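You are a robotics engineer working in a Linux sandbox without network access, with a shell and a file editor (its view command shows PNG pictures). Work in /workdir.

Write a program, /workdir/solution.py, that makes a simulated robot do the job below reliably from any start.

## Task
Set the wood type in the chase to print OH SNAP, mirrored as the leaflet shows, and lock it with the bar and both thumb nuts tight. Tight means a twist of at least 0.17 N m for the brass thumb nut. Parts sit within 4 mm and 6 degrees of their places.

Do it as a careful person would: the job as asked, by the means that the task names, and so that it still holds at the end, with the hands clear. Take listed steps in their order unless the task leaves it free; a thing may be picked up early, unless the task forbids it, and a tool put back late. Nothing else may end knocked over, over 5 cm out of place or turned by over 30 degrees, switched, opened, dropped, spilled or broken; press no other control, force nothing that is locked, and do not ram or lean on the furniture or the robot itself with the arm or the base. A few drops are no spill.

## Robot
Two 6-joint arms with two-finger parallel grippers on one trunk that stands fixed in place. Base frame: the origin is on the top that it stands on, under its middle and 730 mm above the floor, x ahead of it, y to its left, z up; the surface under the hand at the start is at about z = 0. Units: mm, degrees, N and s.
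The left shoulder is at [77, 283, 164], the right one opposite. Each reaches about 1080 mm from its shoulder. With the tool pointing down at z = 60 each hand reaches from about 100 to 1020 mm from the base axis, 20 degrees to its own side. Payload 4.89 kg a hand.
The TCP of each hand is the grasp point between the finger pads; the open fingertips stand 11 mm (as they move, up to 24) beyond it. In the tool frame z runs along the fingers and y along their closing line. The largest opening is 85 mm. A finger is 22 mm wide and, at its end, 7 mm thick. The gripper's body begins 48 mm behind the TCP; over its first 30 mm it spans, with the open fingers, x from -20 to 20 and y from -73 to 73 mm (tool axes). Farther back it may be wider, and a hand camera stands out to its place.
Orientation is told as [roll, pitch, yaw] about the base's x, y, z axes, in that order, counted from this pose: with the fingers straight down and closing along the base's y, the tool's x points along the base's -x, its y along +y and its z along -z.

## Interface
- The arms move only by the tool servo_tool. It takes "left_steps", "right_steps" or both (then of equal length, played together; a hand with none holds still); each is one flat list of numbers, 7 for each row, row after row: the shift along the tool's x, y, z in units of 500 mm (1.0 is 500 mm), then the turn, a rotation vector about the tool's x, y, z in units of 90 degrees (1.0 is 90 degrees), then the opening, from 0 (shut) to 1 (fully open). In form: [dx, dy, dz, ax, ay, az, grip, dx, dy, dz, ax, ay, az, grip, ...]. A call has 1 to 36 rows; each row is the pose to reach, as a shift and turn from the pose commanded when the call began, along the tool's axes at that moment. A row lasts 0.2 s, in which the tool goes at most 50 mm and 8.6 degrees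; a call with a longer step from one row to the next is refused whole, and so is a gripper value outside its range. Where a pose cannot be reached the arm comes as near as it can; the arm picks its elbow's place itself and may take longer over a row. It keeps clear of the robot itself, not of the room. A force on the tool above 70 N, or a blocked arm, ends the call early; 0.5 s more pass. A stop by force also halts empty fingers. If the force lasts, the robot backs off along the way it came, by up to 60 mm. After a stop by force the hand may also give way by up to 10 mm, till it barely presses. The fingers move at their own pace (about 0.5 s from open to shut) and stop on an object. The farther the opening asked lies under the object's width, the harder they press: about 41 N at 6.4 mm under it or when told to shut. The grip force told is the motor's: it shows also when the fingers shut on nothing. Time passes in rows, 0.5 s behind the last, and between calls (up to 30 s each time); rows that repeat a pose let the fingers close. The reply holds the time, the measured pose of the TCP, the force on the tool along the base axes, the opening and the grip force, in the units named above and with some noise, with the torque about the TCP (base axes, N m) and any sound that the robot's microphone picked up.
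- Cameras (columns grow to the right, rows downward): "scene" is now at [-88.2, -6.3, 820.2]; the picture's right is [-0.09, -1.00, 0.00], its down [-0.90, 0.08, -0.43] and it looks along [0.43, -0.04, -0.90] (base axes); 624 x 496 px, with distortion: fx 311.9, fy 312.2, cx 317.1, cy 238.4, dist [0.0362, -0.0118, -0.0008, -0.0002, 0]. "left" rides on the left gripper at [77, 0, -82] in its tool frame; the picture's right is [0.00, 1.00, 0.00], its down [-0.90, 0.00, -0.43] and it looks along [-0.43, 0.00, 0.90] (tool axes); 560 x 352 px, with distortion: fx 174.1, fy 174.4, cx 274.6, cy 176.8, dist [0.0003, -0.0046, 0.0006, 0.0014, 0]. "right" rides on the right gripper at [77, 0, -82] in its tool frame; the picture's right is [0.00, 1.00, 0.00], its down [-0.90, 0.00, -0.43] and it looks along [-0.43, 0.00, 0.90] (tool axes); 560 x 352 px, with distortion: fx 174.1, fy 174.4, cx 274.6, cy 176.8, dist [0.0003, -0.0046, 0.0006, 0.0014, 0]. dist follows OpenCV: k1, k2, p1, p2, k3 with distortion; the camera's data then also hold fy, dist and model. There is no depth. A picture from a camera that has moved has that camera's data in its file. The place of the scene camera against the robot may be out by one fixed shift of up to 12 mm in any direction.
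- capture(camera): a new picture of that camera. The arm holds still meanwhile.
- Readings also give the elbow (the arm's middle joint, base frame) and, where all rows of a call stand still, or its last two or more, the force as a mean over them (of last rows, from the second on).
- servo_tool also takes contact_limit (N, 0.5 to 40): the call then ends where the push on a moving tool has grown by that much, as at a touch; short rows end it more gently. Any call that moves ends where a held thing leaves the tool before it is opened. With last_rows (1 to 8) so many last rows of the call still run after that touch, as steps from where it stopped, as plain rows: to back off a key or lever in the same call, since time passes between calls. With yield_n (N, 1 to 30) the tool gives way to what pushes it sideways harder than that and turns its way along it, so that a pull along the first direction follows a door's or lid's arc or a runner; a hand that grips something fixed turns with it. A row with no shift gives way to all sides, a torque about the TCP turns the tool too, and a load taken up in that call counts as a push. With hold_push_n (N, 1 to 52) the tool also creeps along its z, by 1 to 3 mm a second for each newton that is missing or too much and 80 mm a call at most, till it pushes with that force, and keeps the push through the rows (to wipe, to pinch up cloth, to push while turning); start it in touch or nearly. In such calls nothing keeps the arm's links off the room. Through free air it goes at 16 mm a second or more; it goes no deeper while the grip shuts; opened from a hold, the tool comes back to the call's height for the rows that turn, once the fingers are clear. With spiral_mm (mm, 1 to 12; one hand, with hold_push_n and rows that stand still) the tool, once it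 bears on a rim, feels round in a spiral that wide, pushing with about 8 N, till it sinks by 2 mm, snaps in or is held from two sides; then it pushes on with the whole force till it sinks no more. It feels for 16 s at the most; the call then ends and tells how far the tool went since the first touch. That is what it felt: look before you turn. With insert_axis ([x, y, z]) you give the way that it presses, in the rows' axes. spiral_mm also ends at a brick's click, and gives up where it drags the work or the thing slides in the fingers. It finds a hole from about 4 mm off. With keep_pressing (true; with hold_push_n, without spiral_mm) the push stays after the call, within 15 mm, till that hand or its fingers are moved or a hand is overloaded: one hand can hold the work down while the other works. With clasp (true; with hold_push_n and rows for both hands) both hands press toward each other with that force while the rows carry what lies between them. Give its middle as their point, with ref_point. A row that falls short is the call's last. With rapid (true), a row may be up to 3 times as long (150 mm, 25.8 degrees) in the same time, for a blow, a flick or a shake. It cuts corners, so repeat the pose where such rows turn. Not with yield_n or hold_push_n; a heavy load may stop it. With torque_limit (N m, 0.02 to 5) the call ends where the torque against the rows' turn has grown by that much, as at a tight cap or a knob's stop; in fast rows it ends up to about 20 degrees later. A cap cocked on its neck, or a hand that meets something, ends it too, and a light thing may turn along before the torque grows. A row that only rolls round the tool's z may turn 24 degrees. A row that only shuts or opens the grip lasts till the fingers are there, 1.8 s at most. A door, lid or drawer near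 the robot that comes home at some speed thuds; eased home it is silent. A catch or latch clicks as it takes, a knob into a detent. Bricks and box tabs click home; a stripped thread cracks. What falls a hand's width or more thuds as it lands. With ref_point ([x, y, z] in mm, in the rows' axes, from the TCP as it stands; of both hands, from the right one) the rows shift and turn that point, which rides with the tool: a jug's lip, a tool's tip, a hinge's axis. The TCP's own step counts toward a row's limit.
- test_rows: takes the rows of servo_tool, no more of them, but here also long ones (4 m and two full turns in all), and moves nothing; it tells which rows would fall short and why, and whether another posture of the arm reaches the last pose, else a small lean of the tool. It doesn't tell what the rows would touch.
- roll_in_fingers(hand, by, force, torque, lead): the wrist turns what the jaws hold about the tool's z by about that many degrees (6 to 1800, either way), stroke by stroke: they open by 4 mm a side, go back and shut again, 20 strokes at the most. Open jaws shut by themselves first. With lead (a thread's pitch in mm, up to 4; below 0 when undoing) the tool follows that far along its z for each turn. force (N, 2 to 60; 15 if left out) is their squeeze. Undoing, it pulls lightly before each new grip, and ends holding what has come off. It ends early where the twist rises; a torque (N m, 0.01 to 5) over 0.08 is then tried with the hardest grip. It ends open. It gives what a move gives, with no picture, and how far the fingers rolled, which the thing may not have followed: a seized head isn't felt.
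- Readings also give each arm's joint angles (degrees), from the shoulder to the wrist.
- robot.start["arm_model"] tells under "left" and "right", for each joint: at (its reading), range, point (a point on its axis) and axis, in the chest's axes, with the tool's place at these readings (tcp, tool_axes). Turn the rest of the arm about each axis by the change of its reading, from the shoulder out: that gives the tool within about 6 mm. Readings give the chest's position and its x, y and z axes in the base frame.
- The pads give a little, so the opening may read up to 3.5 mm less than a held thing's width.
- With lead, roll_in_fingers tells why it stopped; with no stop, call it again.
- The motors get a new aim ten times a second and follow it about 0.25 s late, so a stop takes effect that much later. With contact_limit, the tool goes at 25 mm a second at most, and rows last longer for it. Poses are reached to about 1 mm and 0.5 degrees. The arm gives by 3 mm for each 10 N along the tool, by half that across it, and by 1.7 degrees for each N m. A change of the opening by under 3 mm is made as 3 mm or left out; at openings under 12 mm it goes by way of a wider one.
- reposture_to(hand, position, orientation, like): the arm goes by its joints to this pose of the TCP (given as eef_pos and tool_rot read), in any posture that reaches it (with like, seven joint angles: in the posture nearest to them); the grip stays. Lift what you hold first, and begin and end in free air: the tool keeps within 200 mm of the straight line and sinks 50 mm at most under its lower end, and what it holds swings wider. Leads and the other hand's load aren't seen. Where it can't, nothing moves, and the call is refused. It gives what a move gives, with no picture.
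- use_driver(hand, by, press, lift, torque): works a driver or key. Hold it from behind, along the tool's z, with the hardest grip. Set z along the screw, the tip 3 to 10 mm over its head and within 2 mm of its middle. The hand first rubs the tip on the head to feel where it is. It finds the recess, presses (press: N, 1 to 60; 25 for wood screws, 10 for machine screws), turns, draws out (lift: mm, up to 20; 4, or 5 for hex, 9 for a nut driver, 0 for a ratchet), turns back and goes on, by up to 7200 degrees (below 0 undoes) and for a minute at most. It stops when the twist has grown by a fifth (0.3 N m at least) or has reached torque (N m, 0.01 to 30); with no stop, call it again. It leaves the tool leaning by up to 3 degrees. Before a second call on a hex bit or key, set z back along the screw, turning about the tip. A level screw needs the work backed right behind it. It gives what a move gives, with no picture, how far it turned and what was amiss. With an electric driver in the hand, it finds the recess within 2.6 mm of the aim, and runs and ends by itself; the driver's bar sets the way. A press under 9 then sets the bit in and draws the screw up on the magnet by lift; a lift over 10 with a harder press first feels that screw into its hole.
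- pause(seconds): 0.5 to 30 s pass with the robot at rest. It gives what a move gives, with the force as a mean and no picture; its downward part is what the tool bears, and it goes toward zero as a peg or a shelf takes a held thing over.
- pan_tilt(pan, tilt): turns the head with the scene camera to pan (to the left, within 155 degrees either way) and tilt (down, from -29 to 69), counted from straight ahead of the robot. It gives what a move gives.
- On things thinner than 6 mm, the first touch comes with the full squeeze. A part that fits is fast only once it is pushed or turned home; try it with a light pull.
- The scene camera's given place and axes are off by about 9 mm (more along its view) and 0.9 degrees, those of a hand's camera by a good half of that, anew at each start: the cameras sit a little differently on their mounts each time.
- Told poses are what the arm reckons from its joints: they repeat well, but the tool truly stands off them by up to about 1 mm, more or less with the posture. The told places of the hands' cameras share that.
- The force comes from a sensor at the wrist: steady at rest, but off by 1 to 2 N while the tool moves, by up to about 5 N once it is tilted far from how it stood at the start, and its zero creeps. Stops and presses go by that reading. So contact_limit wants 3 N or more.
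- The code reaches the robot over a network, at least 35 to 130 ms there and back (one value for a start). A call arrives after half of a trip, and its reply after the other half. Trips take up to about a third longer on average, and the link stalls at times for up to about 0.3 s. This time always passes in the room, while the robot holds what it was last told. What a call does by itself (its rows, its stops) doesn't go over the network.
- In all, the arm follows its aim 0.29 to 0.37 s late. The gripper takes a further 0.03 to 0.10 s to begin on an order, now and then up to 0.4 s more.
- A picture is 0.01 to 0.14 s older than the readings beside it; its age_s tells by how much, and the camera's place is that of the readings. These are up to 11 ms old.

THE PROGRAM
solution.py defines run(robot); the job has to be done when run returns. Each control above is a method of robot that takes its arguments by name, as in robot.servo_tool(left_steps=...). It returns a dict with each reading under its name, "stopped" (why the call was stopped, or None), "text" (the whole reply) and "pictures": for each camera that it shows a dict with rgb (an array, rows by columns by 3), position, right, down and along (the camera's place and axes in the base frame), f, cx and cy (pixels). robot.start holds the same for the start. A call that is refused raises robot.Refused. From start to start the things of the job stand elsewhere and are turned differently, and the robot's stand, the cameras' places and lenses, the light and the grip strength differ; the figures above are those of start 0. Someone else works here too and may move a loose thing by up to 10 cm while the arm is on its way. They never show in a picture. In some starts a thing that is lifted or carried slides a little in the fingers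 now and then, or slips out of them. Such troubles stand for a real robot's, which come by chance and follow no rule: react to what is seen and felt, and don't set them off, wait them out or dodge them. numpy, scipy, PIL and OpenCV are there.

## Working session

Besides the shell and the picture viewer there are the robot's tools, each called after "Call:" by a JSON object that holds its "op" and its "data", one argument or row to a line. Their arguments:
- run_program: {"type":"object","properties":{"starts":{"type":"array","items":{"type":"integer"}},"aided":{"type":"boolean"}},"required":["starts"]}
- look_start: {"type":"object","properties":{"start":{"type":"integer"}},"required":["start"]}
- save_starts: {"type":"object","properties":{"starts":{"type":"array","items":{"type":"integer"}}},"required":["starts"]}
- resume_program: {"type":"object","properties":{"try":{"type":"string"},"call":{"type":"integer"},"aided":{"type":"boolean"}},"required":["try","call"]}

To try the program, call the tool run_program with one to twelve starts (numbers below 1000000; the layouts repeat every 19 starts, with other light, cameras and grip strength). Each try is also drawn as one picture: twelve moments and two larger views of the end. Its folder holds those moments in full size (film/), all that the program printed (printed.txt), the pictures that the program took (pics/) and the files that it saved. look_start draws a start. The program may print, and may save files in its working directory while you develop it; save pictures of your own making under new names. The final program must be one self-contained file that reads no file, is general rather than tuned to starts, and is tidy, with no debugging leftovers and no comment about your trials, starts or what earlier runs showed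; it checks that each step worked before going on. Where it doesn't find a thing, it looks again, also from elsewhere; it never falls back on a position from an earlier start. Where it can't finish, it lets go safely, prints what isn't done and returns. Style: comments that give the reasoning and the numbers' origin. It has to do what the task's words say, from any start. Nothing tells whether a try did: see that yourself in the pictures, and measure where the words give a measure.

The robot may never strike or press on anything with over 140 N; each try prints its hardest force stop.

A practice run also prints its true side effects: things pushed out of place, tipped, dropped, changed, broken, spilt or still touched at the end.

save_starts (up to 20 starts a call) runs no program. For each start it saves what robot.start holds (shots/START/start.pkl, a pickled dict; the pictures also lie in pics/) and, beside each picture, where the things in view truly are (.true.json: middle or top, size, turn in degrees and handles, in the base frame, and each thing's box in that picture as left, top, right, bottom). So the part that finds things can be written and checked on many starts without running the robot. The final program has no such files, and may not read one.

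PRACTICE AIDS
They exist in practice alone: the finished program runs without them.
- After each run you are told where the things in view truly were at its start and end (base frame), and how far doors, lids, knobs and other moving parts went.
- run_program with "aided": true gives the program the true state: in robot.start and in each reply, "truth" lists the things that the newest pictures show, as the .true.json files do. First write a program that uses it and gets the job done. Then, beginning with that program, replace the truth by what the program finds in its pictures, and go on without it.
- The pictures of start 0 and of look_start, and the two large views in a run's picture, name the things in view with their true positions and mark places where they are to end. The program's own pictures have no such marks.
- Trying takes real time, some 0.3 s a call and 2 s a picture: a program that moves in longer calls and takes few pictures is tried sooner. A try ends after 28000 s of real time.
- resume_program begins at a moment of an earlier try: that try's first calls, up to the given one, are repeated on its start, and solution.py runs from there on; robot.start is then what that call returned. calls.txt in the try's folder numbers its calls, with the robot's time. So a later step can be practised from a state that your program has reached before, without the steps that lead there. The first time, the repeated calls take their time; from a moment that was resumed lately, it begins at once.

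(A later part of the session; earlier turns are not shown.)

```bash
cd /workdir && ls && wc -l src/*.py && cat runs/008_start19/dbg.txt | head -200
```

```text
ba.pkl
ba2.pkl
build.sh
dev1.py
dev_collect.py
dev_head.py
dev_rec.py
dl.py
dv.py
kin0.py
lib0.py
mont.py
mounts.pkl
pics
runs
shots
solution.py
src
start0
t1.py
t10.py
t11.py
t12.py
t13.py
t14.py
t15.py
t16.py
t17.py
t18.py
t19.py
t2.py
t20.py
t21.py
t22.py
t2b.py
t3.py
t4.py
t5.py
t6.py
t7.py
t8.py
t9.py
tr.py
v
   75 src/a_head.py
  152 src/b_robot.py
   91 src/c_hand.py
  248 src/d_vision.py
  132 src/e_parts.py
  265 src/f_find.py
  263 src/g_cell.py
  328 src/h_job.py
 1554 total
[20] calibrated left 7 0.76 [370.34 -30.34  21.53] [ -0.01  -0.05 -89.86] [-0.36  4.6  -5.78] [-0.17 -0.01  0.33]
[59] calibrated right 7 0.74 [370.42 -30.    20.54] [  0.05  -0.03 -89.79] [ 1.84 -4.21 -4.58] [0.29 0.12 0.05]
[82] board [345. -30.  11.] [  0.   0. -90.]
[82] survey space [458. 289.  17.] tilt 1 sure 0 score 188 lead 188 share 0.83 match 1.00 | space d [-1.2 -0.6  0.4] tilt 0
[82] survey bar [184.  15.  15.] tilt 11 sure 0 score 272 lead 101 share 0.65 match 1.00 | bar d [ 1.7 -0.8  1.4] tilt 12
[82] survey snowf [241. 378.  16.] tilt 22 sure 1 score 83 lead 16 share 0.69 match 0.87 | snowf d [0.7 0.1 1.2] tilt 22
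[82] survey A [366. 335.  22.] tilt 0 sure 1 score 146 lead 57 share 0.77 match 0.92 | A d [-0.4 -0.6  1.2] tilt 0
[82] survey ginge [ 257. -369.   24.] tilt 2 sure 1 score 152 lead 44 share 0.66 match 0.86 | ginge d [-1.2  0.  -0.6] tilt 0
[82] survey E [ 345. -280.   24.] tilt 1 sure 1 score 132 lead 26 share 0.76 match 0.87 | E d [-0.  -0.2 -0.9] tilt 0
[82] survey T [260. 215.  24.] tilt 0 sure 1 score 132 lead 40 share 0.89 match 0.93 | T d [-0.2 -0.4 -0.7] tilt 0
[82] survey ! [441. 162.  23.] tilt 1 sure 0 score 84 lead 12 share 0.74 match 0.59 | ! d [ 0.1 -0.5  0.2] tilt 0
[82] survey P [ 193. -122.   23.] tilt 1 sure 1 score 91 lead 34 share 0.71 match 0.93 | P d [-0.3  1.   0.4] tilt 0
[82] survey O [377. 221.  23.] tilt 1 sure 1 score 156 lead 60 share 0.76 match 0.96 | O d [-0.4 -0.  -0.1] tilt 0
[82] survey S [476. -33.  23.] tilt 0 sure 1 score 116 lead 33 share 0.62 match 0.86 | S d [-1.3  0.3 -0.1] tilt 0
[82] survey N [204. 240.  24.] tilt 0 sure 1 score 127 lead 17 share 0.79 match 0.93 | N d [ 0.2 -0.3 -0.9] tilt 0
[82] survey H [ 381. -437.   18.] tilt 24 sure 1 score 109 lead 22 share 0.69 match 0.94 | H d [ 0.1 -0.3 -0.9] tilt 24
[82] survey nut [ 338. -225.   17.] tilt 0 sure 1 score 69 lead 59 share 0.65 match 1.00 | nut d [-1.2  0.  -1. ] tilt 0
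[82] survey nut [ 309. -435.    4.] tilt 0 sure 1 score 48 lead 25 share 0.74 match 1.00 | nut d [-1.1  1.   1. ] tilt 0
[82] == step spacer cpu 58
[87] inspect 2 space [457. 288.  17.] tilt 0 sure 1 score 195 lead 97 share 0.78 match 1.00 | space d [-0.4 -0.   0.4] tilt 0
[92] hover left space [457. 288.  17.] tilt 0 sure 1 score 177 lead 0 share 0.85 match 1.00 | space d [-0.4  0.4  0.3] tilt 0
[95] gripped 18.00 18.00 [ 0.3 -0.9  1.8]
[96] lifted 18.00 [-0.1 -0.6  0.6] [ 0.04 -0.04 -0.03]
[99] in hand spacer share 0.82 shift [ 0.35  0.14 -0.73] turn [ 0.01 -0.26  0.  ] told-aim [ 0.39 -0.39  0.52]
[99] chase 0.59 [ 0.35 -0.46  0.16] 0.03 grip [-0.07 -0.15 20.23]
[101] stop left stopped in row 14 (left hand): the force on the tool changed by as much as was asked; the commanded pose now lies on the row's line, as far along as the tool got [-0.02  0.21 -1.97] [ 1.2 -1.2  2.4]
[101] down spacer (0, 0) met True height 0.97 low -1 [ 1.2 -1.2  2.4] off [0.11 0.19 0.97]
[101] == seated spacer cpu 59
[105] CHECK spacer 0.86 146.99 [-0.22  0.11  0.57] [-0.05 -0.29  0.11] 
[105] == step gingerbread man cpu 59
[111] hover left ginge [ 256. -369.   24.] tilt 1 sure 1 score 181 lead 0 share 0.91 match 0.92 | ginge d [-0.3  0.  -0.6] tilt 0
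[114] gripped 33.90 34.00 [ 0.4 -1.4  2.7]
[115] lifted 33.90 [ 0.4 -0.6  0.8] [0.05 0.03 0.01]
[119] in hand gingerbread man share 0.77 shift [-0.09  0.11 -0.79] turn [ 0.   -4.63 -0.  ] told-aim [-0.28  0.02 -0.47]
[119] chase 0.66 [-0.16 -0.33  0.21] -0.20 grip [ 0.46 -0.11 24.27]
[121] stop left stopped in row 22 (left hand): the force on the tool changed by as much as was asked; the commanded pose now lies on the row's line, as far along as the tool got [ 0.18 -0.01 -1.6 ] [ 0.2 -0.3  2.2]
[121] down gingerbread man (0, 0) met True height 2.81 low 1.20 [ 0.2 -0.3  2.2] off [-0.09  0.05  2.81]
[123] stop left stopped in row 4 (left hand): the force on the tool changed by as much as was asked; the commanded pose now lies on the row's line, as far along as the tool got [ 0.65 -0.01 -3.66] [ 0.4 -0.3  1.9]
[123] home 2.51 [ 0.4 -0.3  1.9]
[123] == seated gingerbread man cpu 60
[127] CHECK gingerbread man 0.87 164.56 [ 0.01 -0.13  0.34] [ 0.05 -0.05 -0.07] 0.96
[127] == step O cpu 60
[131] hover left O [377. 221.  23.] tilt 1 sure 1 score 146 lead 0 share 0.73 match 0.90 | O d [-0.3 -0.1 -0.2] tilt 0
[134] gripped 33.90 34.00 [ 0.3 -1.1  1.8]
[135] lifted 33.90 [ 0.  -0.3  1.2] [ 0.01 -0.02  0.01]
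[138] in hand O share 0.88 shift [ 0.64  0.08 -1.22] turn [ 0.02 -2.83 -0.01] told-aim [0.02 0.15 0.38]
[138] chase 0.87 [-0.19  0.19  0.2 ] 0.09 grip [-3.6   0.09 23.38]
[140] down O (0, 0) met False height 1.45 low 1.20 [-0.6 -1.5  4.2] off [ 0.46 -0.09  2.18]
[142] stop left stopped in row 4 (left hand): the force on the tool changed by as much as was asked; the commanded pose now lies on the row's line, as far along as the tool got [ 0.04 -0.2  -3.58] [-0.3 -1.1  2.3]
[142] home 2.37 [-0.3 -1.1  2.3]
[142] == seated O cpu 60
[146] CHECK O 0.93 134.96 [-0.35  0.1   1.08] [ 0.02  0.22 -0.07] 0.97
[146] == step H cpu 60
[151] hover right H [ 380. -437.   18.] tilt 24 sure 1 score 122 lead 0 share 0.84 match 0.95 | H d [ 1.   0.3 -0.9] tilt 24
[154] gripped 33.90 34.00 [0.  0.  0.7]
[155] lifted 33.90 [ 0.4  0.6 -1. ] [-0.08  0.07 -0.01]
[159] in hand H share 0.61 shift [ 0.62 -0.07 -0.4 ] turn [ 0.04 -0.98 -0.05] told-aim [ 0.42 -0.11 -0.46]
[159] chase 0.77 [ 0.23  0.42 -0.21] -0.02 grip [-2.46 -0.05 25.13]
[161] down H (0, 0) met False height 1.36 low 1.20 [-0.9 -0.2  1. ] off [-0.1  -0.38  1.84]
[163] stop right stopped in row 4 (right hand): the force on the tool changed by as much as was asked; the commanded pose now lies on the row's line, as far along as the tool got [-0.29  0.13 -3.04] [-0.9 -0.1  0.3]
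[163] home 1.82 [-0.9 -0.1  0.3]
[163] == seated H cpu 60
[167] CHECK H 0.94 99.98 [-0.69 -0.24  0.37] [ 0.11 -0.24  0.18] 0.88
[167] == step snowflake cpu 60
[167] aside snowflake left [0. 0. 0.] lean 27.45
[173] hover left snowf [241. 377.  16.] tilt 22 sure 1 score 104 lead 0 share 0.84 match 0.87 | snowf d [0.9 0.7 0.9] tilt 22
[176] gripped 32.40 32.00 [-1.8 -0.9  2.1]
[177] lifted 32.40 [-1.5 -0.3  1.9] [ 0.13 -0.3   0.04]
[178] in hand snowflake share 0.73 shift [ 0.21  0.15 -0.82] turn [ 0.03  0.66 -0.03] told-aim [-0.47 -0.14  0.06]
[527] no way left [354.84 216.74  79.72]
[870] no way left [354.84 216.74  79.72]
[870] Traceback (most recent call last):
  File "solution.py", line 1616, in run
    try: (globals().get('_resume') or _run)(r)
         ~~~~~~~~~~~~~~~~~~~~~~~~~~~~~~~~~~^^^
  File "solution.py", line 1552, in run
    job.set_part(name, place)
    ~~~~~~~~~~~~^^^^^^^^^^^^^
  File "solution.py", line 1530, in set_part
    hand = self.fetch(thing, place)
  File "solution.py", line 1362, in fetch
    self.set_aside(hand, turn)
    ~~~~~~~~~~~~~~^^^^^^^^^^^^
  File "solution.py", line 1448, in set_aside
    raise Trouble('there is no room to put the %s down' % thing.name)
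<run_path>.Trouble: there is no room to put the snowflake down
```

```bash
cd /workdir && cat src/h_job.py
```

```text
# ------------------------------------------------------------------- the work

HOVER = 42                                 # the hand waits this far back from a grip
STEEPEST = 57                              # greatest lean of the tool
# How far past a part's middle the fingertips reach when it is set.  On a block they
# stay 13 mm over its foot, just clear of rails and spacer; on the bar they hold the
# upper half, because the type behind it stops them while the bar is high on the studs.
PAST = {'spacer': 3.5, 'bar': 0.0, 'nut': 2.5, **dict.fromkeys(TYPE, -1.5)}
# The 22 mm fingers keep to the free side of a block, off its neighbour.
ASIDE_OF = {**dict.fromkeys(TYPE, -1.5), 'snowflake': 0, '!': -5}
TIGHT = 0.17


def twins(thing):
    """The poses of a thing that cannot be told apart."""
    turns = range(0, 360, 30) if thing.name == 'nut' else (0, 180) if thing.name in HALF_TURN_ALIKE else (0,)
    return [thing.pose @ pose(turn=turn * Z) for turn in turns]


def grip_pose(shape, closing, approach, along, past):
    """The tool's pose in a part's axes."""
    width = 2 * shape.half @ np.abs(closing)
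    return frame(np.cross(closing, approach), closing, approach, along * X + approach * (past - fingertip(width)))


def width_in(shape, grip):
    return 2 * shape.half @ np.abs(grip[:3, 1])


def setting_grips(shape):
    """(cost, grip) for the grips from above in which a part can go into the chase."""
    offsets = (0, -12, 12) if shape.half[0] > 30 else (0,)
    return [(abs(x), grip_pose(shape, s * Y, -Z, x + ASIDE_OF.get(shape.name, 0), PAST[shape.name]))
            for s in (1, -1) for x in offsets]


def all_grips(shape):
    """(cost, grip) across any pair of faces, from any side, deep or shallow."""
    long = shape.half[0] > 30
    for closing in (Y, -Y, Z, -Z, X, -X)[:6 if shape.name in TYPE else 4]:
        on_letter = shape.name in TYPE and closing[2] != 0
        for turn in range(0, 360, 15):
            approach = pose(turn=turn * closing)[:3, :3] @ (-Y if closing[2] else -Z)
            top = np.abs(approach) @ np.minimum(shape.half, 12 if shape.name == 'nut' else 17)
            for past, x in itertools.product((3.5, 0, -4), (0, -20, 20, -40, 40) if long else (0,)):
                if top + past > 6 and not (long and abs(approach[0]) > 0.6):
                    yield 40 * on_letter + 2 * (3.5 - past) + abs(x) / 2, grip_pose(shape, closing, approach, x, past)


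def ways_to_rest(shape):
    """(cost, turn) for setting a part aside: upright if the grip allows.  A strip that stands on
    its side cannot be turned flat in one grip; let go 38 degrees short of flat, it falls flat."""
    if shape.name in TYPE:
        return [(0, 0 * X), (80, 90 * X), (80, -90 * X), (80, 90 * Y), (80, -90 * Y), (160, 180 * X)]
    return [(cost, (flat + s * turn) * X) for cost, turn in ((0, 0), (40, 38), (80, 90))
            for flat in (0, 180) for s in (1, -1)]


class Job(Cell):
    """Picks the parts and sets them."""

    def opening_for(self, hand, thing, T, width):
        """The widest of a few openings with which the hand can come in to a pose, or None."""
        way = np.array([T @ pose(-back * Z) for back in (0, 10, 25, HOVER)])
        boxes = self.boxes(but=thing)
        if room_gaps(hand.side, way[:1], hand_points(round(width)), boxes)[0] > 1:
            for spare, room in ((18, 5), (12, 1.5), (8, 1.5)):
                points = hand_points(round(width + spare))
                sides = room_gaps(hand.side, way, points + [0, 0, 1.5 - room], boxes).min()
                if sides > room - 0.5 and room_gaps(hand.side, way, points, boxes).min() > 1:
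                    return width + spare
        return None

    def in_reach(self, hand, poses):
        """Which of some grip poses, with their waiting poses, a hand can reach."""
        free = self.parkings(hand, np.vstack([poses, poses @ pose(-HOVER * Z)]))[1]
        return (free[:, :len(poses)] & free[:, len(poses):]).any(0)

    def pick_choices(self, thing, grips):
        """Go through (cost, pose of the thing, grip, ...) cheapest first, with each hand that can take it."""
        poses = np.array([grip[1] @ grip[2] for grip in grips]).reshape(-1, 4, 4)
        ranked = []
        for hand in self.hands if len(poses) else ():
            far = -SIDES[hand.side] * (thing.at[1] - self.chase.at[1]) / 20 + 3 * (hand.heading is not None)
            turned = np.abs(np.nan_to_num(posture(hand.side, poses)[0][:, 5])) / 30
            ranked += [(grips[k][0] + far + turned[k], k, hand) for k in np.nonzero(self.in_reach(hand, poses))[0]]
        for _, k, hand in sorted(ranked, key=lambda choice: choice[0]):
            opening = self.opening_for(hand, thing, poses[k], width_in(thing.shape, grips[k][2]))
            if opening:
                yield (hand, opening, *grips[k][1:])

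    def free_spots(self, thing):
        """Places on the board with room round them, the roomiest and nearest first."""
        spots = apply(self.board.pose, grid(range(-300, 301, 20), range(-90, 91, 20), [12]))
        room = box_gaps(spots, self.boxes(but=thing)[2:])
        return spots[np.argsort(norm(spots - thing.at) / 30 - room)[:24:3]]

    def aside_pose(self, hand, thing, grip, turn):
        """A tool pose in which a thing so gripped rests on a free spot, turned as asked; or None."""
        boxes, body = self.boxes(but=thing), thing.shape.edges[:, :3]
        width = round(width_in(thing.shape, grip))
        rests = np.array([pose(spot, yaw * Z) @ pose(turn=turn)
                          for spot in self.free_spots(thing) for yaw in range(0, 360, 30)])
        rests[:, 2, 3] = BOARD_TOP + thing.shape.depth(rests)
        rests = rests[(box_gaps(apply(rests, body), boxes[2:]).min(1) > 20) & self.in_reach(hand, rests @ grip)]
        for rest in rests:
            for drop in (0, 2.5, 5):       # a leaning hand may need to let go a little above the board
                T = shifted(rest, drop * Z) @ grip
                way = np.array([T, shifted(T, 20 * Z), T @ pose(-HOVER * Z)])
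                if (min(room_gaps(hand.side, way, hand_points(g), boxes[:2]).min() for g in (width, width + 10)) > 1
                        and room_gaps(hand.side, way, hand_points(width + 10), boxes[2:]).min() > 10):
                    return T
        return None

    def fetch(self, thing, place):
        """Pick a thing up.  Returns the hand if it can go straight to its place; else
        sets it aside on the board, where it is easier to take, and returns None."""
        goal = self.chase.pose @ place
        grips = [(cost, T, grip) for T in twins(thing) for cost, grip in setting_grips(thing.shape)
                 if thing.sure and angle(T[:3, 2], Z) < 45]
        for hand, opening, T, grip in itertools.islice(self.pick_choices(thing, grips), 6):
            if self.in_reach(hand, (goal @ grip)[None])[0] and self.pick(hand, thing, T, grip, opening):
                return hand
        grips = []
        for T, (cost, grip) in itertools.product(twins(thing)[:6 if thing.name == 'nut' else 1], all_grips(thing.shape)):
            if angle((T @ grip)[:3, 2], -Z) < STEEPEST and abs((T @ grip)[2, 1]) < 0.6:
                for rest_cost, turn in ways_to_rest(thing.shape):
                    leans = angle(np.array([T[:3], pose(turn=turn)[:3]]) @ grip[:, 2], -Z)
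                    if leans[1] < STEEPEST:
                        grips.append((cost + rest_cost + (leans ** 2).sum() / 150, T, grip, turn))
        tries = 0
        for hand, opening, T, grip, turn in itertools.islice(self.pick_choices(thing, grips), 60):
            if self.aside_pose(hand, thing, grip, turn) is not None:
                log('aside', thing.name, hand.side, turn, 'lean', angle((T @ grip)[:3, 2], -Z))  # dbg
                if self.pick(hand, thing, T, grip, opening):
                    self.set_aside(hand, turn)
                    return None
                tries += 1
                if tries == 8:
                    break
        thing.sure = thing.inspected = False
        raise Setback('no grip on the %s was found' % thing.name)

    def pick(self, hand, thing, T, grip, opening):
        """Take a last look from just above, grip and lift.  False if the hand cannot get there."""
        if not self.go(hand, T @ grip @ pose(-HOVER * Z), [T @ grip]):
            return False
        if not hand.can_play(blend(hand.side, hand.aim, [T @ grip], 10)):
            return False
        hand.grip(opening)
        views = [self.look(hand)]
        thing.pose = T
        nudge(thing, views, grid(range(-8, 9, 2), range(-8, 9, 2), [0]), np.outer((-6, -3, 0, 3, 6), Z))
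        share = fit(thing, views, (3, 3, 0.5, 0.7, 0.7, 3), (3, 2, 1.5, 1.5), self.boxes(but=thing)[3:])
        thing.score = edge_score(thing, views)
        thing.share, thing.match, thing.lead = share, letter_match(thing, views) if thing.name in TYPE else 1, 0  # dbg
        report('hover ' + hand.side, thing)  # dbg
        if share < 0.3 or thing.score < 20:
            thing.pose, thing.sure, thing.inspected = T, False, False
            raise Setback('the %s is not where it was' % thing.name)
        goal, width = thing.pose @ grip, width_in(thing.shape, grip)
        if hand.move(goal @ pose(-22 * Z)) or hand.move(goal, step=2.5, contact_limit=6):
            if norm(hand.aim[:3, 3] - goal[:3, 3]) > 2.5:
                thing.sure = thing.inspected = False
                raise Setback('the fingers met something beside the %s' % thing.name)
        hand.grip(width - 10)
        log('gripped', hand.gap, width, hand.force)  # dbg
        # The pads give up to 3.5 mm; an unread block may be of another width than thought.
        if not -4.5 < hand.gap - width < 1.5 + 4 * (not thing.sure):
            thing.sure = thing.inspected = False
            hand.grip(opening)
            raise Setback('the %s was not gripped' % thing.name)
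        self.loose.remove(thing)
        hand.held, hand.grasp = thing, inv(hand.told) @ thing.pose
        # The jaws have centred it and turned it square to them.
        squared = inv(grip)[:3, :3].T @ Y
        hand.grasp = pose(hand.grasp[:3, 3] * [1, 0, 1], np.degrees(np.cross(hand.grasp[:3, :3] @ squared, Y))) @ shifted(
            hand.grasp, -hand.grasp[:3, 3])
        if hand.move(hand.aim @ pose(-HOVER * Z), step=12):
            raise Setback('the %s did not come up' % thing.name)
        log('lifted', hand.gap, hand.force, hand.torque)  # dbg
        return True

    def sight(self, hand):
        """Measure how the part sits in the fingers, where it may have slid or swung."""
        thing, axes = hand.held, hand.told[:3, :3]
        if hand.gap < width_in(thing.shape, inv(hand.grasp)) - 7:
            raise Setback('the %s slipped out' % thing.name)
        views = [self.look(hand, 0)]
        thing.pose = hand.told @ hand.grasp
        nudge(thing, views, np.outer(range(-9, 10), axes[:, 0]), np.outer(range(-18, 19, 3), axes[:, 1]))
        share = fit(thing, views, (3, 0.3, 1.2, 0.2, 3, 0.2), (3, 2, 1.5, 1.5, 1.5), axes=axes)
        was = hand.grasp  # dbg
        hand.grasp = inv(hand.told) @ thing.pose
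        log('in hand', thing.name, 'share', share, 'shift', hand.grasp[:3, 3] - was[:3, 3], 'turn', turn_of(hand.grasp @ inv(was)), 'told-aim', (hand.told - hand.aim)[:3, 3])  # dbg
        return views

    def let_go(self, hand, spare=9):
        """Open and draw back along the fingers; the thing is listed as loose and unchecked."""
        thing = hand.held
        thing.pose, thing.sure, thing.inspected = hand.told @ hand.grasp, False, False
        hand.held = None
        hand.grip(width_in(thing.shape, inv(hand.grasp)) + spare)
        self.loose.append(thing)
        hand.move(hand.aim @ pose(-HOVER * Z), step=8)
        return thing

    def set_aside(self, hand, turn=None):
        """Put the held thing down on a free spot of the board."""
        thing = hand.held
        self.sight(hand)
        turns = [rest for _, rest in ways_to_rest(thing.shape)]
        for rest in ([] if turn is None else [turn]) + turns:
            grip = inv(hand.grasp)
            steep = angle(pose(turn=rest)[:3, :3] @ grip[:3, 2], -Z) < STEEPEST + 8
            T = self.aside_pose(hand, thing, grip, rest) if steep else None
            if T is not None and self.go(hand, shifted(T, 35 * Z), [T]):
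                hand.move(shifted(T, 12 * Z), step=8, contact_limit=8)
                hand.feel(shifted(T, -0.5 * Z))
                self.let_go(hand, 10)
                return
        raise Trouble('there is no room to put the %s down' % thing.name)

    def seat(self, hand, place):
        """Lower the held part into its place; where it meets something, look again and shift a little."""
        thing = hand.held
        name, foot = thing.name, place[2, 3] - thing.shape.half[2]
        rise = (RAIL if name == 'spacer' else 2 * FACE) + 4 - foot      # clears all that is round it
        # A block comes down with room to spare and is then slid up to its neighbours.
        spare = np.zeros(3)
        if name in TYPE:
            spare[:2] = -1.8 * (name not in ('snowflake', '!')), -1.2 * (place[1, 3] < 0)

        def tool(shift):
            return self.chase.pose @ shifted(place, shift) @ inv(hand.grasp)

        def height():
            return (inv(self.chase.pose) @ hand.aim @ hand.grasp)[2, 3] - place[2, 3]

        if not self.go(hand, tool(spare + (rise + 4) * Z), [tool(spare)]):
            return False
        for shift in ((0, 0), (0, 0), (-0.7, 0), (0.7, 0), (0, -0.7), (0, 0.7)):
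            hand.move(tool(spare + rise * Z))
            views = self.sight(hand)
            was = self.chase.pose  # dbg
            share = fit(self.chase, views, (1, 1, 0.2, 0.02, 0.02, 0.5), (3, 2, 1.5, 1.5),
                        [t.box() for t in self.fixed + [thing]])
            log('chase', share, (inv(was) @ self.chase.pose)[:3, 3], turn_of(inv(was) @ self.chase.pose)[2], 'grip', inv(hand.grasp)[:3, 3])  # dbg
            if angle(tool(spare)[:3, 2], -Z) > 10:
                return False
            way = spare + [*shift, 0]
            tip = inv(self.chase.pose) @ tool(way) @ [0, 0, fingertip(hand.gap), 1]
            # The bar stops where the fingers would meet the type, the nut on the stud.
            low = {'bar': 2 * FACE + 0.7 - tip[2], 'nut': STUD_TOP - foot - 4, 'spacer': -1}.get(name, 1.2)
            hand.move(tool(way + (rise - 1.5) * Z))
            met = hand.feel(tool(way + low * Z))
            log('down', name, shift, 'met', met, 'height', height(), 'low', low, hand.force, 'off', (inv(self.chase.pose @ place) @ hand.told @ hand.grasp)[:3, 3] - way)  # dbg
            if name == 'nut' or height() < max(low, 0) + 1.5 + (name != 'bar'):
                if name in TYPE:
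                    home = np.array([0, 0.4 * (place[1, 3] < 0), 0]) + (way - spare) * (spare == 0)
                    hand.move(tool(home + (height() + 0.5 * met) * Z), step=1)
                    hand.feel(tool(home - 1.2 * Z))
                    log('home', height(), hand.force)  # dbg
                return True
        hand.move(tool(spare + rise * Z))
        return False

    def screw(self, hand):
        """Run the nut down the stud and tighten it."""
        for _ in range(4):
            reply = self.robot.roll_in_fingers(hand=hand.side, by=1800, force=15, torque=0.25, lead=1.0)
            hand.read(reply)
            hand.aim = hand.told
            log('roll', reply['text'], {k: v for k, v in reply.items() if 'roll' in k})  # dbg
            if reply['stopped']:
                break

    def check(self, hand, thing, place):
        """Look whether a thing that was let go sits in its place."""
        hand.grip(70)
        views = [self.look(hand)]
        thing.pose = self.chase.pose @ place
        share = fit(thing, views, (2, 2, 2, 1, 1, 2), (3, 2, 1.5, 1.5), [t.box() for t in self.fixed])
        off = inv(self.chase.pose @ place) @ thing.pose
        log('CHECK', thing.name, share, edge_score(thing, views), off[:3, 3], turn_of(off), letter_match(thing, views) if thing.name in TYPE else '')  # dbg
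        return True

    def recover(self):
        """After a setback, free the hands and learn what has changed."""
        for hand in self.hands:
            if hand.held and hand.gap < width_in(hand.held.shape, inv(hand.grasp)) - 7:
                hand.held = None
            if hand.held:
                hand.move(shifted(hand.aim, 30 * Z))
                self.set_aside(hand)
            elif hand.heading is None and hand.aim[2, 3] < 85:
                hand.move(hand.aim @ pose(-HOVER * Z), step=10)

    def set_part(self, name, place):
        for _ in range(12):
            try:
                self.recover()
                thing = self.locate(name)
                hand = self.fetch(thing, place)
                if hand and self.seat(hand, place):
                    mark('seated ' + name)  # dbg
                    if name == 'nut':
                        self.screw(hand)
                    self.let_go(hand)
                    if self.check(hand, thing, place):
                        self.loose.remove(thing)
                        thing.sure = True
                        self.fixed.append(thing)
                        return
            except Setback as setback:
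                print('Trying again:', setback)
        raise Trouble('the %s could not be set' % name)


def run(robot):
    job = Job(robot)
    job.wake()
    job.survey(first=True)
    for name, place in STEPS:
        mark('step ' + name, job)  # dbg
        job.set_part(name, place)
    for hand in job.hands:
        job.park(hand)
```

```bash
cd /workdir && cat src/a_head.py src/b_robot.py src/c_hand.py
```

```text
"""Set OH SNAP! in the printing chase as the leaflet shows, and lock it up."""
import functools
import itertools

import cv2
import numpy as np
from scipy import sparse
from scipy.spatial.transform import Rotation

# Units: mm, degrees, N.  A pose is a 4x4 matrix in the base frame.

X, Y, Z = np.eye(3)


class Trouble(Exception):
    """A step that cannot be done."""


class Setback(Exception):
    """A step that went wrong and may be tried again."""


def pose(shift=(0, 0, 0), turn=(0, 0, 0)):
    """Pose from a shift and a rotation vector."""
    T = np.eye(4)
    T[:3, :3] = cv2.Rodrigues(np.radians(np.array(turn, float)))[0]
    T[:3, 3] = shift
    return T


def frame(x, y, z, origin):
    return np.vstack([np.column_stack([x, y, z, origin]), [0, 0, 0, 1]])


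def inv(T):
    return frame(*T[:3, :3], -T[:3, 3] @ T[:3, :3])


def apply(T, points):
    """Points (n, 3) carried by one pose or by a stack of poses."""
    return points @ np.swapaxes(T[..., :3, :3], -1, -2) + T[..., None, :3, 3]


def turn_of(T):
    return Rotation.from_matrix(T[..., :3, :3]).as_rotvec(degrees=True)


def shifted(T, by):
    return pose(by) @ T


def norm(v):
    return np.linalg.norm(v, axis=-1)


def unit(v):
    return v / np.maximum(norm(v), 1e-9)[..., None]


def angle(a, b):
    return np.degrees(np.arccos(np.clip((unit(a) * unit(b)).sum(-1), -1, 1)))


def wrap(degrees):
    return (degrees + 180) % 360 - 180


def grid(*axes):
    return np.stack(np.meshgrid(*axes, indexing='ij'), -1).reshape(-1, len(axes))


def corners(low, high):
    return grid(*zip(low, high)).astype(float)


# ------------------------------------------------------------ the robot's shape

SIDES = {'left': 1, 'right': -1}
DOWN = pose(turn=180 * Y)                 # the tool at roll = pitch = yaw = 0
CAMERA = pose((77, 0, -82), (0, 0, 90)) @ pose(turn=-25.5 * X)   # nominal mount
FULL_GAP = 85.0
# Link lengths and joint ranges as arm_model gives them, the ranges 5 degrees in.
BASE, UPPER, FORE, ASIDE, WRIST, TOOL = (60, 420, 164), 425, 392, 134, 100, 242
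LOWEST = np.array([-165, -90, 12, -61, 15, -170])
HIGHEST = np.array([165, 107, 159, 268, 165, 170])
# Capsules round base, shoulder, upper arm, elbow, forearm, three wrist links,
# knuckles, two fingers and camera; then the foot and pole of the head's mast.
RADII = np.array([62, 60, 50, 55, 38, 40, 40, 40, 20, 10, 10, 22])
MAST = np.array([[[0, 0, 0], [0, 0, 25]], [[-55, 0, 70], [50, 0, 60]], [[-55, 0, 70], [-55, 0, 900]]], float)
MAST_RADII = np.array([45, 25, 30])


def tool_pose(position, yaw=0.0, lean=(0, 0, 0)):
    """Fingers down, turned by yaw, then leant by a rotation vector in the tool's axes."""
    return pose(position, yaw * Z) @ DOWN @ pose(turn=lean)


def fingertip(gap):
    """Reach of the fingertips beyond the TCP: 11 mm when open, 24 mm near shut,
    because each finger swings on a 57.5 mm link."""
    return np.sqrt(57.5 ** 2 - (gap / 2 - 5.7) ** 2) - 33


def hand_hulls(gap):
    """The hand as convex pieces in tool axes (sizes from pictures of one hand
    taken by the other)."""
    g, t = gap / 2, fingertip(gap)
    finger = [corners((-11, g, t - 8), (11, g + 7, t)),
              corners((-11, g, t - 41), (11, g + 12, t - 8)),
              np.vstack([corners((-14, g + 2, t - 56), (14, g + 34, t - 46)),
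                         corners((-14, g + 2, t - 41), (14, g + 14, t - 41))]),
              np.vstack([corners((-18, g + 2, t - 56), (18, g + 34, t - 56)),
                         corners((-20, 5, -85), (20, 72, -75))])]
    return finger + [piece * [1, -1, 1] for piece in finger] + [
        corners((-20, -35, -100), (20, 35, -50)),       # palm
        corners((-55, -38, -130), (38, 38, -82)),       # body
        corners((60, -22, -122), (101, 22, -82))]       # camera


@functools.lru_cache(None)
def hand_points(gap):
    """Corners of the hand's pieces, with points between them; densest on the fingertips."""
    points = []
    for k, piece in enumerate(hand_hulls(gap)):
        for t in (0, 0.25, 0.5) if k in (0, 4) else (0, 0.5):
            points.append((t * piece[:, None] + (1 - t) * piece[None]).reshape(-1, 3))
    return np.unique(np.round(np.vstack(points), 1), axis=0)


def posture(side, poses):
    """Joint angles (nan out of reach) and capsule ends for a stack of tool poses,
    with the elbow up and the wrist as at the start."""
    s = SIDES[side]
    base = np.array(BASE) * [1, s, 1.0]
    x, y, z, p = (poses[:, :3, k] for k in range(4))
    wrist = p - TOOL * z
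    w = wrist - base
    with np.errstate(invalid='ignore'):
        heading = np.arctan2(w[:, 1], w[:, 0]) + s * np.arcsin(ASIDE / norm(w[:, :2]))
        out = np.outer(np.cos(heading), X) + np.outer(np.sin(heading), Y)
        inward = s * np.cross(out, Z)
        link = unit(np.cross(z, -s * inward))
        v = w - WRIST * link
        far, up = (v * out).sum(1), v[:, 2]
        bend = np.arccos((far ** 2 + up ** 2 - UPPER ** 2 - FORE ** 2) / (2 * UPPER * FORE))
    lift = np.arctan2(far, up) - np.arctan2(FORE * np.sin(bend), UPPER + FORE * np.cos(bend))
    joints = np.degrees(np.stack([
        -s * heading, lift, bend, lift + bend - np.arctan2(-link[:, 2], (link * out).sum(1)),
        np.arccos((z * inward).sum(1)), -s * np.arctan2((y * link).sum(1), -(x * link).sum(1))], 1))
    elbow = base + UPPER * (np.sin(lift)[:, None] * out + np.outer(np.cos(lift), Z))
    knuckle = wrist - WRIST * link - ASIDE * inward
    b = base + 0 * p
    arm = [(b - 150 * Z, b + 20 * Z), (b + 38 * inward, b + 158 * inward),
           (b + 138 * inward, elbow + 138 * inward), (elbow + 27 * inward, elbow + 147 * inward),
           (elbow + 7 * inward, knuckle + 7 * inward), (knuckle - 13 * inward, knuckle + 127 * inward),
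           (wrist - WRIST * link, wrist), (wrist - 20 * z, p - 110 * z)]
    hand = apply(poses, np.array([[0, -55, -60], [0, 55, -60], [0, 50, -30], [0, 48, 5], [0, -50, -30],
                                  [0, -48, 5], [40, 0, -115], [82, 0, -100.0]]))
    return joints, np.concatenate([np.transpose(arm, (2, 0, 1, 3)), hand.reshape(-1, 4, 2, 3)], 1)


def capsule_gaps(ends, radii, others, other_radii):
    """For each of a stack of capsule sets, the least gap to another set."""
    a, u = ends[:, :, None, 0], ends[:, :, None, 1] - ends[:, :, None, 0]
    b, v = others[..., None, :, 0, :], others[..., None, :, 1, :] - others[..., None, :, 0, :]
    near = b + v / 2
    for _ in range(4):                     # project to and fro between the two axes
        mine = a + u * np.clip(((near - a) * u).sum(-1) / (u * u).sum(-1), 0, 1)[..., None]
        near = b + v * np.clip(((mine - b) * v).sum(-1) / (v * v).sum(-1), 0, 1)[..., None]
    return (norm(mine - near) - radii[:, None] - other_radii).min((1, 2))


def robot_gaps(side, poses, other_arm):
    """Room between an arm and the rest of the robot at each pose; -1 out of reach."""
    joints, ends = posture(side, poses)
    gaps = np.minimum.reduce([
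        capsule_gaps(ends[:, 1:], RADII[1:], other_arm, RADII),
        capsule_gaps(ends[:, 2:], RADII[2:], MAST, MAST_RADII) + 10,   # the mast needs less room
        capsule_gaps(ends[:, 5:], RADII[5:], ends[:, :3], RADII[:3])])
    return np.where(((joints > LOWEST) & (joints < HIGHEST)).all(1), gaps, -1), joints, ends


def box_gaps(points, boxes):
    """Signed distance from points (..., 3) to the nearest of some boxes (pose, half size), up to 80."""
    flat = points.reshape(-1, 3)
    gaps = np.full(len(flat), 80.0)
    x, y, z = flat.T.copy()
    for T, half in boxes:
        (a, b, c), (u, v, w) = T[:3, 3], np.abs(T[:3, :3]) @ half + 80
        near = np.nonzero((np.abs(z - c) < w) & (np.abs(y - b) < v) & (np.abs(x - a) < u))[0]
        q = np.abs((flat[near] - T[:3, 3]) @ T[:3, :3]) - half
        gaps[near] = np.minimum(gaps[near], norm(np.maximum(q, 0)) + np.minimum(q.max(-1), 0))
    return gaps.reshape(points.shape[:-1])


def room_gaps(side, poses, points, boxes):
    """Room between the boxes and an arm with these points on its tool, at each pose."""
    links = np.nan_to_num(posture(side, poses)[1][:, 3:8], nan=1000)
    along = links[:, :, :1] + np.linspace(0, 1, 5)[:, None] * (links[:, :, 1:] - links[:, :, :1])
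    return np.minimum((box_gaps(along, boxes).min(2) - RADII[3:8]).min(1),
                      box_gaps(apply(poses, points), boxes).min(1))


def lean_and_yaw(side, T):
    """Split a tool pose into a lean (base axes) and a yaw.  The yaw is counted
    round from the arm's heading, so that blending it never passes the wrist's stop."""
    lean = unit(np.cross(-Z, T[:3, 2])) * angle(-Z, T[:3, 2])
    yaw = turn_of(pose(turn=-lean) @ T @ DOWN)[2]
    joints = posture(side, T[None])[0][0]
    guess = np.nan_to_num(SIDES[side] * (joints[5] - joints[0]))
    return lean, guess + wrap(yaw - guess)


def blend(side, start, stops, step=40.0):
    """Poses from start through the stops, at most step mm and 7.5 degrees apart."""
    poses = []
    for end in stops:
        (lean0, yaw0), (lean1, yaw1) = lean_and_yaw(side, start), lean_and_yaw(side, end)
        way = end[:3, 3] - start[:3, 3]
        n = int(max(norm(way) / step, (abs(yaw1 - yaw0) + norm(lean1 - lean0)) / 7.5)) + 1
        for t in np.arange(1, n + 1) / n:
            poses.append(pose(start[:3, 3] + t * way, lean0 + t * (lean1 - lean0))
                         @ pose(turn=(yaw0 + t * (yaw1 - yaw0)) * Z) @ DOWN)
        start = end
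    return np.array(poses)


class Hand:
    """One arm: plays poses as rows and keeps the pose commanded (aim) and read (told)."""

    def __init__(self, robot, side):
        self.robot, self.side = robot, side
        self.read(robot.start)
        self.aim = self.told
        self.opening = min(self.gap, FULL_GAP)
        self.mount = np.eye(4)             # how the camera really sits on its mount
        self.heading = None                # where it is parked; None while it works
        self.held, self.grasp = None, None     # a thing, and its pose in the tool's axes

    def read(self, reply):
        self.told = pose(reply[self.side + '_eef_pos'])
        self.told[:3, :3] = Rotation.from_euler(
            'xyz', reply[self.side + '_tool_rot'], degrees=True).as_matrix() @ DOWN[:3, :3]
        self.gap = reply[self.side + '_finger_gap']
        self.force = np.array(reply[self.side + '_force'])
        self.torque = np.array(reply[self.side + '_torque'])

    def rows(self, poses):
        steps = inv(self.aim) @ np.array(poses)
        rows = np.column_stack([steps[:, :3, 3] / 500, turn_of(steps) / 90,
                                np.full(len(steps), self.opening / FULL_GAP)])
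        return {self.side + '_steps': rows.ravel().tolist()}

    def calls(self, poses):
        """Cut poses into calls of at most 36 rows and under half a turn each."""
        start, part, turned = self.aim, [], 0
        for T in poses:
            step = norm(turn_of(inv(start) @ T))
            if len(part) == 36 or turned + step > 170:
                yield part
                part, turned = [], 0
            start, part, turned = T, part + [T], turned + step
        yield part

    def can_play(self, poses):
        """Ask the robot itself whether it would follow these poses."""
        sample = np.unique(np.linspace(0, len(poses) - 1, 36).astype(int))
        try:
            return 'fall short' not in self.robot.test_rows(**self.rows(poses[sample]))['text']
        except self.robot.Refused:         # too long to be tested
            return True

    def play(self, poses, opening=None, **options):
        """Run the poses; returns why the motion was stopped, or None."""
        if opening is not None:
            self.opening = float(np.clip(opening, 0, FULL_GAP))
        for part in list(self.calls(poses)):
            reply = self.robot.servo_tool(**self.rows(part), **options)
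            self.read(reply)
            off = inv(part[-1]) @ self.told
            if reply['stopped'] or norm(off[:3, 3]) > 5 or norm(turn_of(off)) > 3 or 'hold_push_n' in options:
                self.aim = self.told
                log('stop', self.side, reply['stopped'], off[:3, 3], self.force)  # dbg
                return reply['stopped'] or (None if 'hold_push_n' in options else 'fell short')
            # Rows count from the pose commanded, which is not told after a stop; the
            # readings scatter round it by 0.3 mm, so let them correct it gradually.
            self.aim = part[-1] @ pose(0.25 * off[:3, 3], 0.25 * turn_of(off)) if norm(self.force) < 6 else part[-1]
        return None

    def move(self, goal, step=40.0, **options):
        """Straight to the goal; the last row is repeated so that the arm settles."""
        poses = list(blend(self.side, self.aim, [goal], step))
        return self.play(poses + poses[-1:], **options)

    def feel(self, goal):
        """Creep toward the goal; True if something was met.  The limit is well over
        the 2 N that the sensor errs by, and 6 mm a second keeps the overshoot small."""
        return bool(self.move(goal, step=1.2, contact_limit=5))

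    def grip(self, opening):
        self.play([self.aim] * 4, opening)

    def arm(self):
        return posture(self.side, self.told[None])[1][0]

    def points(self):
        """Points on the hand and on what it holds, in tool axes."""
        points = hand_points(round(self.gap))
        if self.held:
            points = np.vstack([points, apply(self.grasp, self.held.shape.edges[::3, :3])])
        return points

    def parked(self, heading):
        """Folded up high and turned outward by heading, out of the other arm's way."""
        s = SIDES[self.side]
        return pose(np.array(BASE) * [1, s, 0], s * heading * Z) @ tool_pose((380, -s * ASIDE, 380))
```

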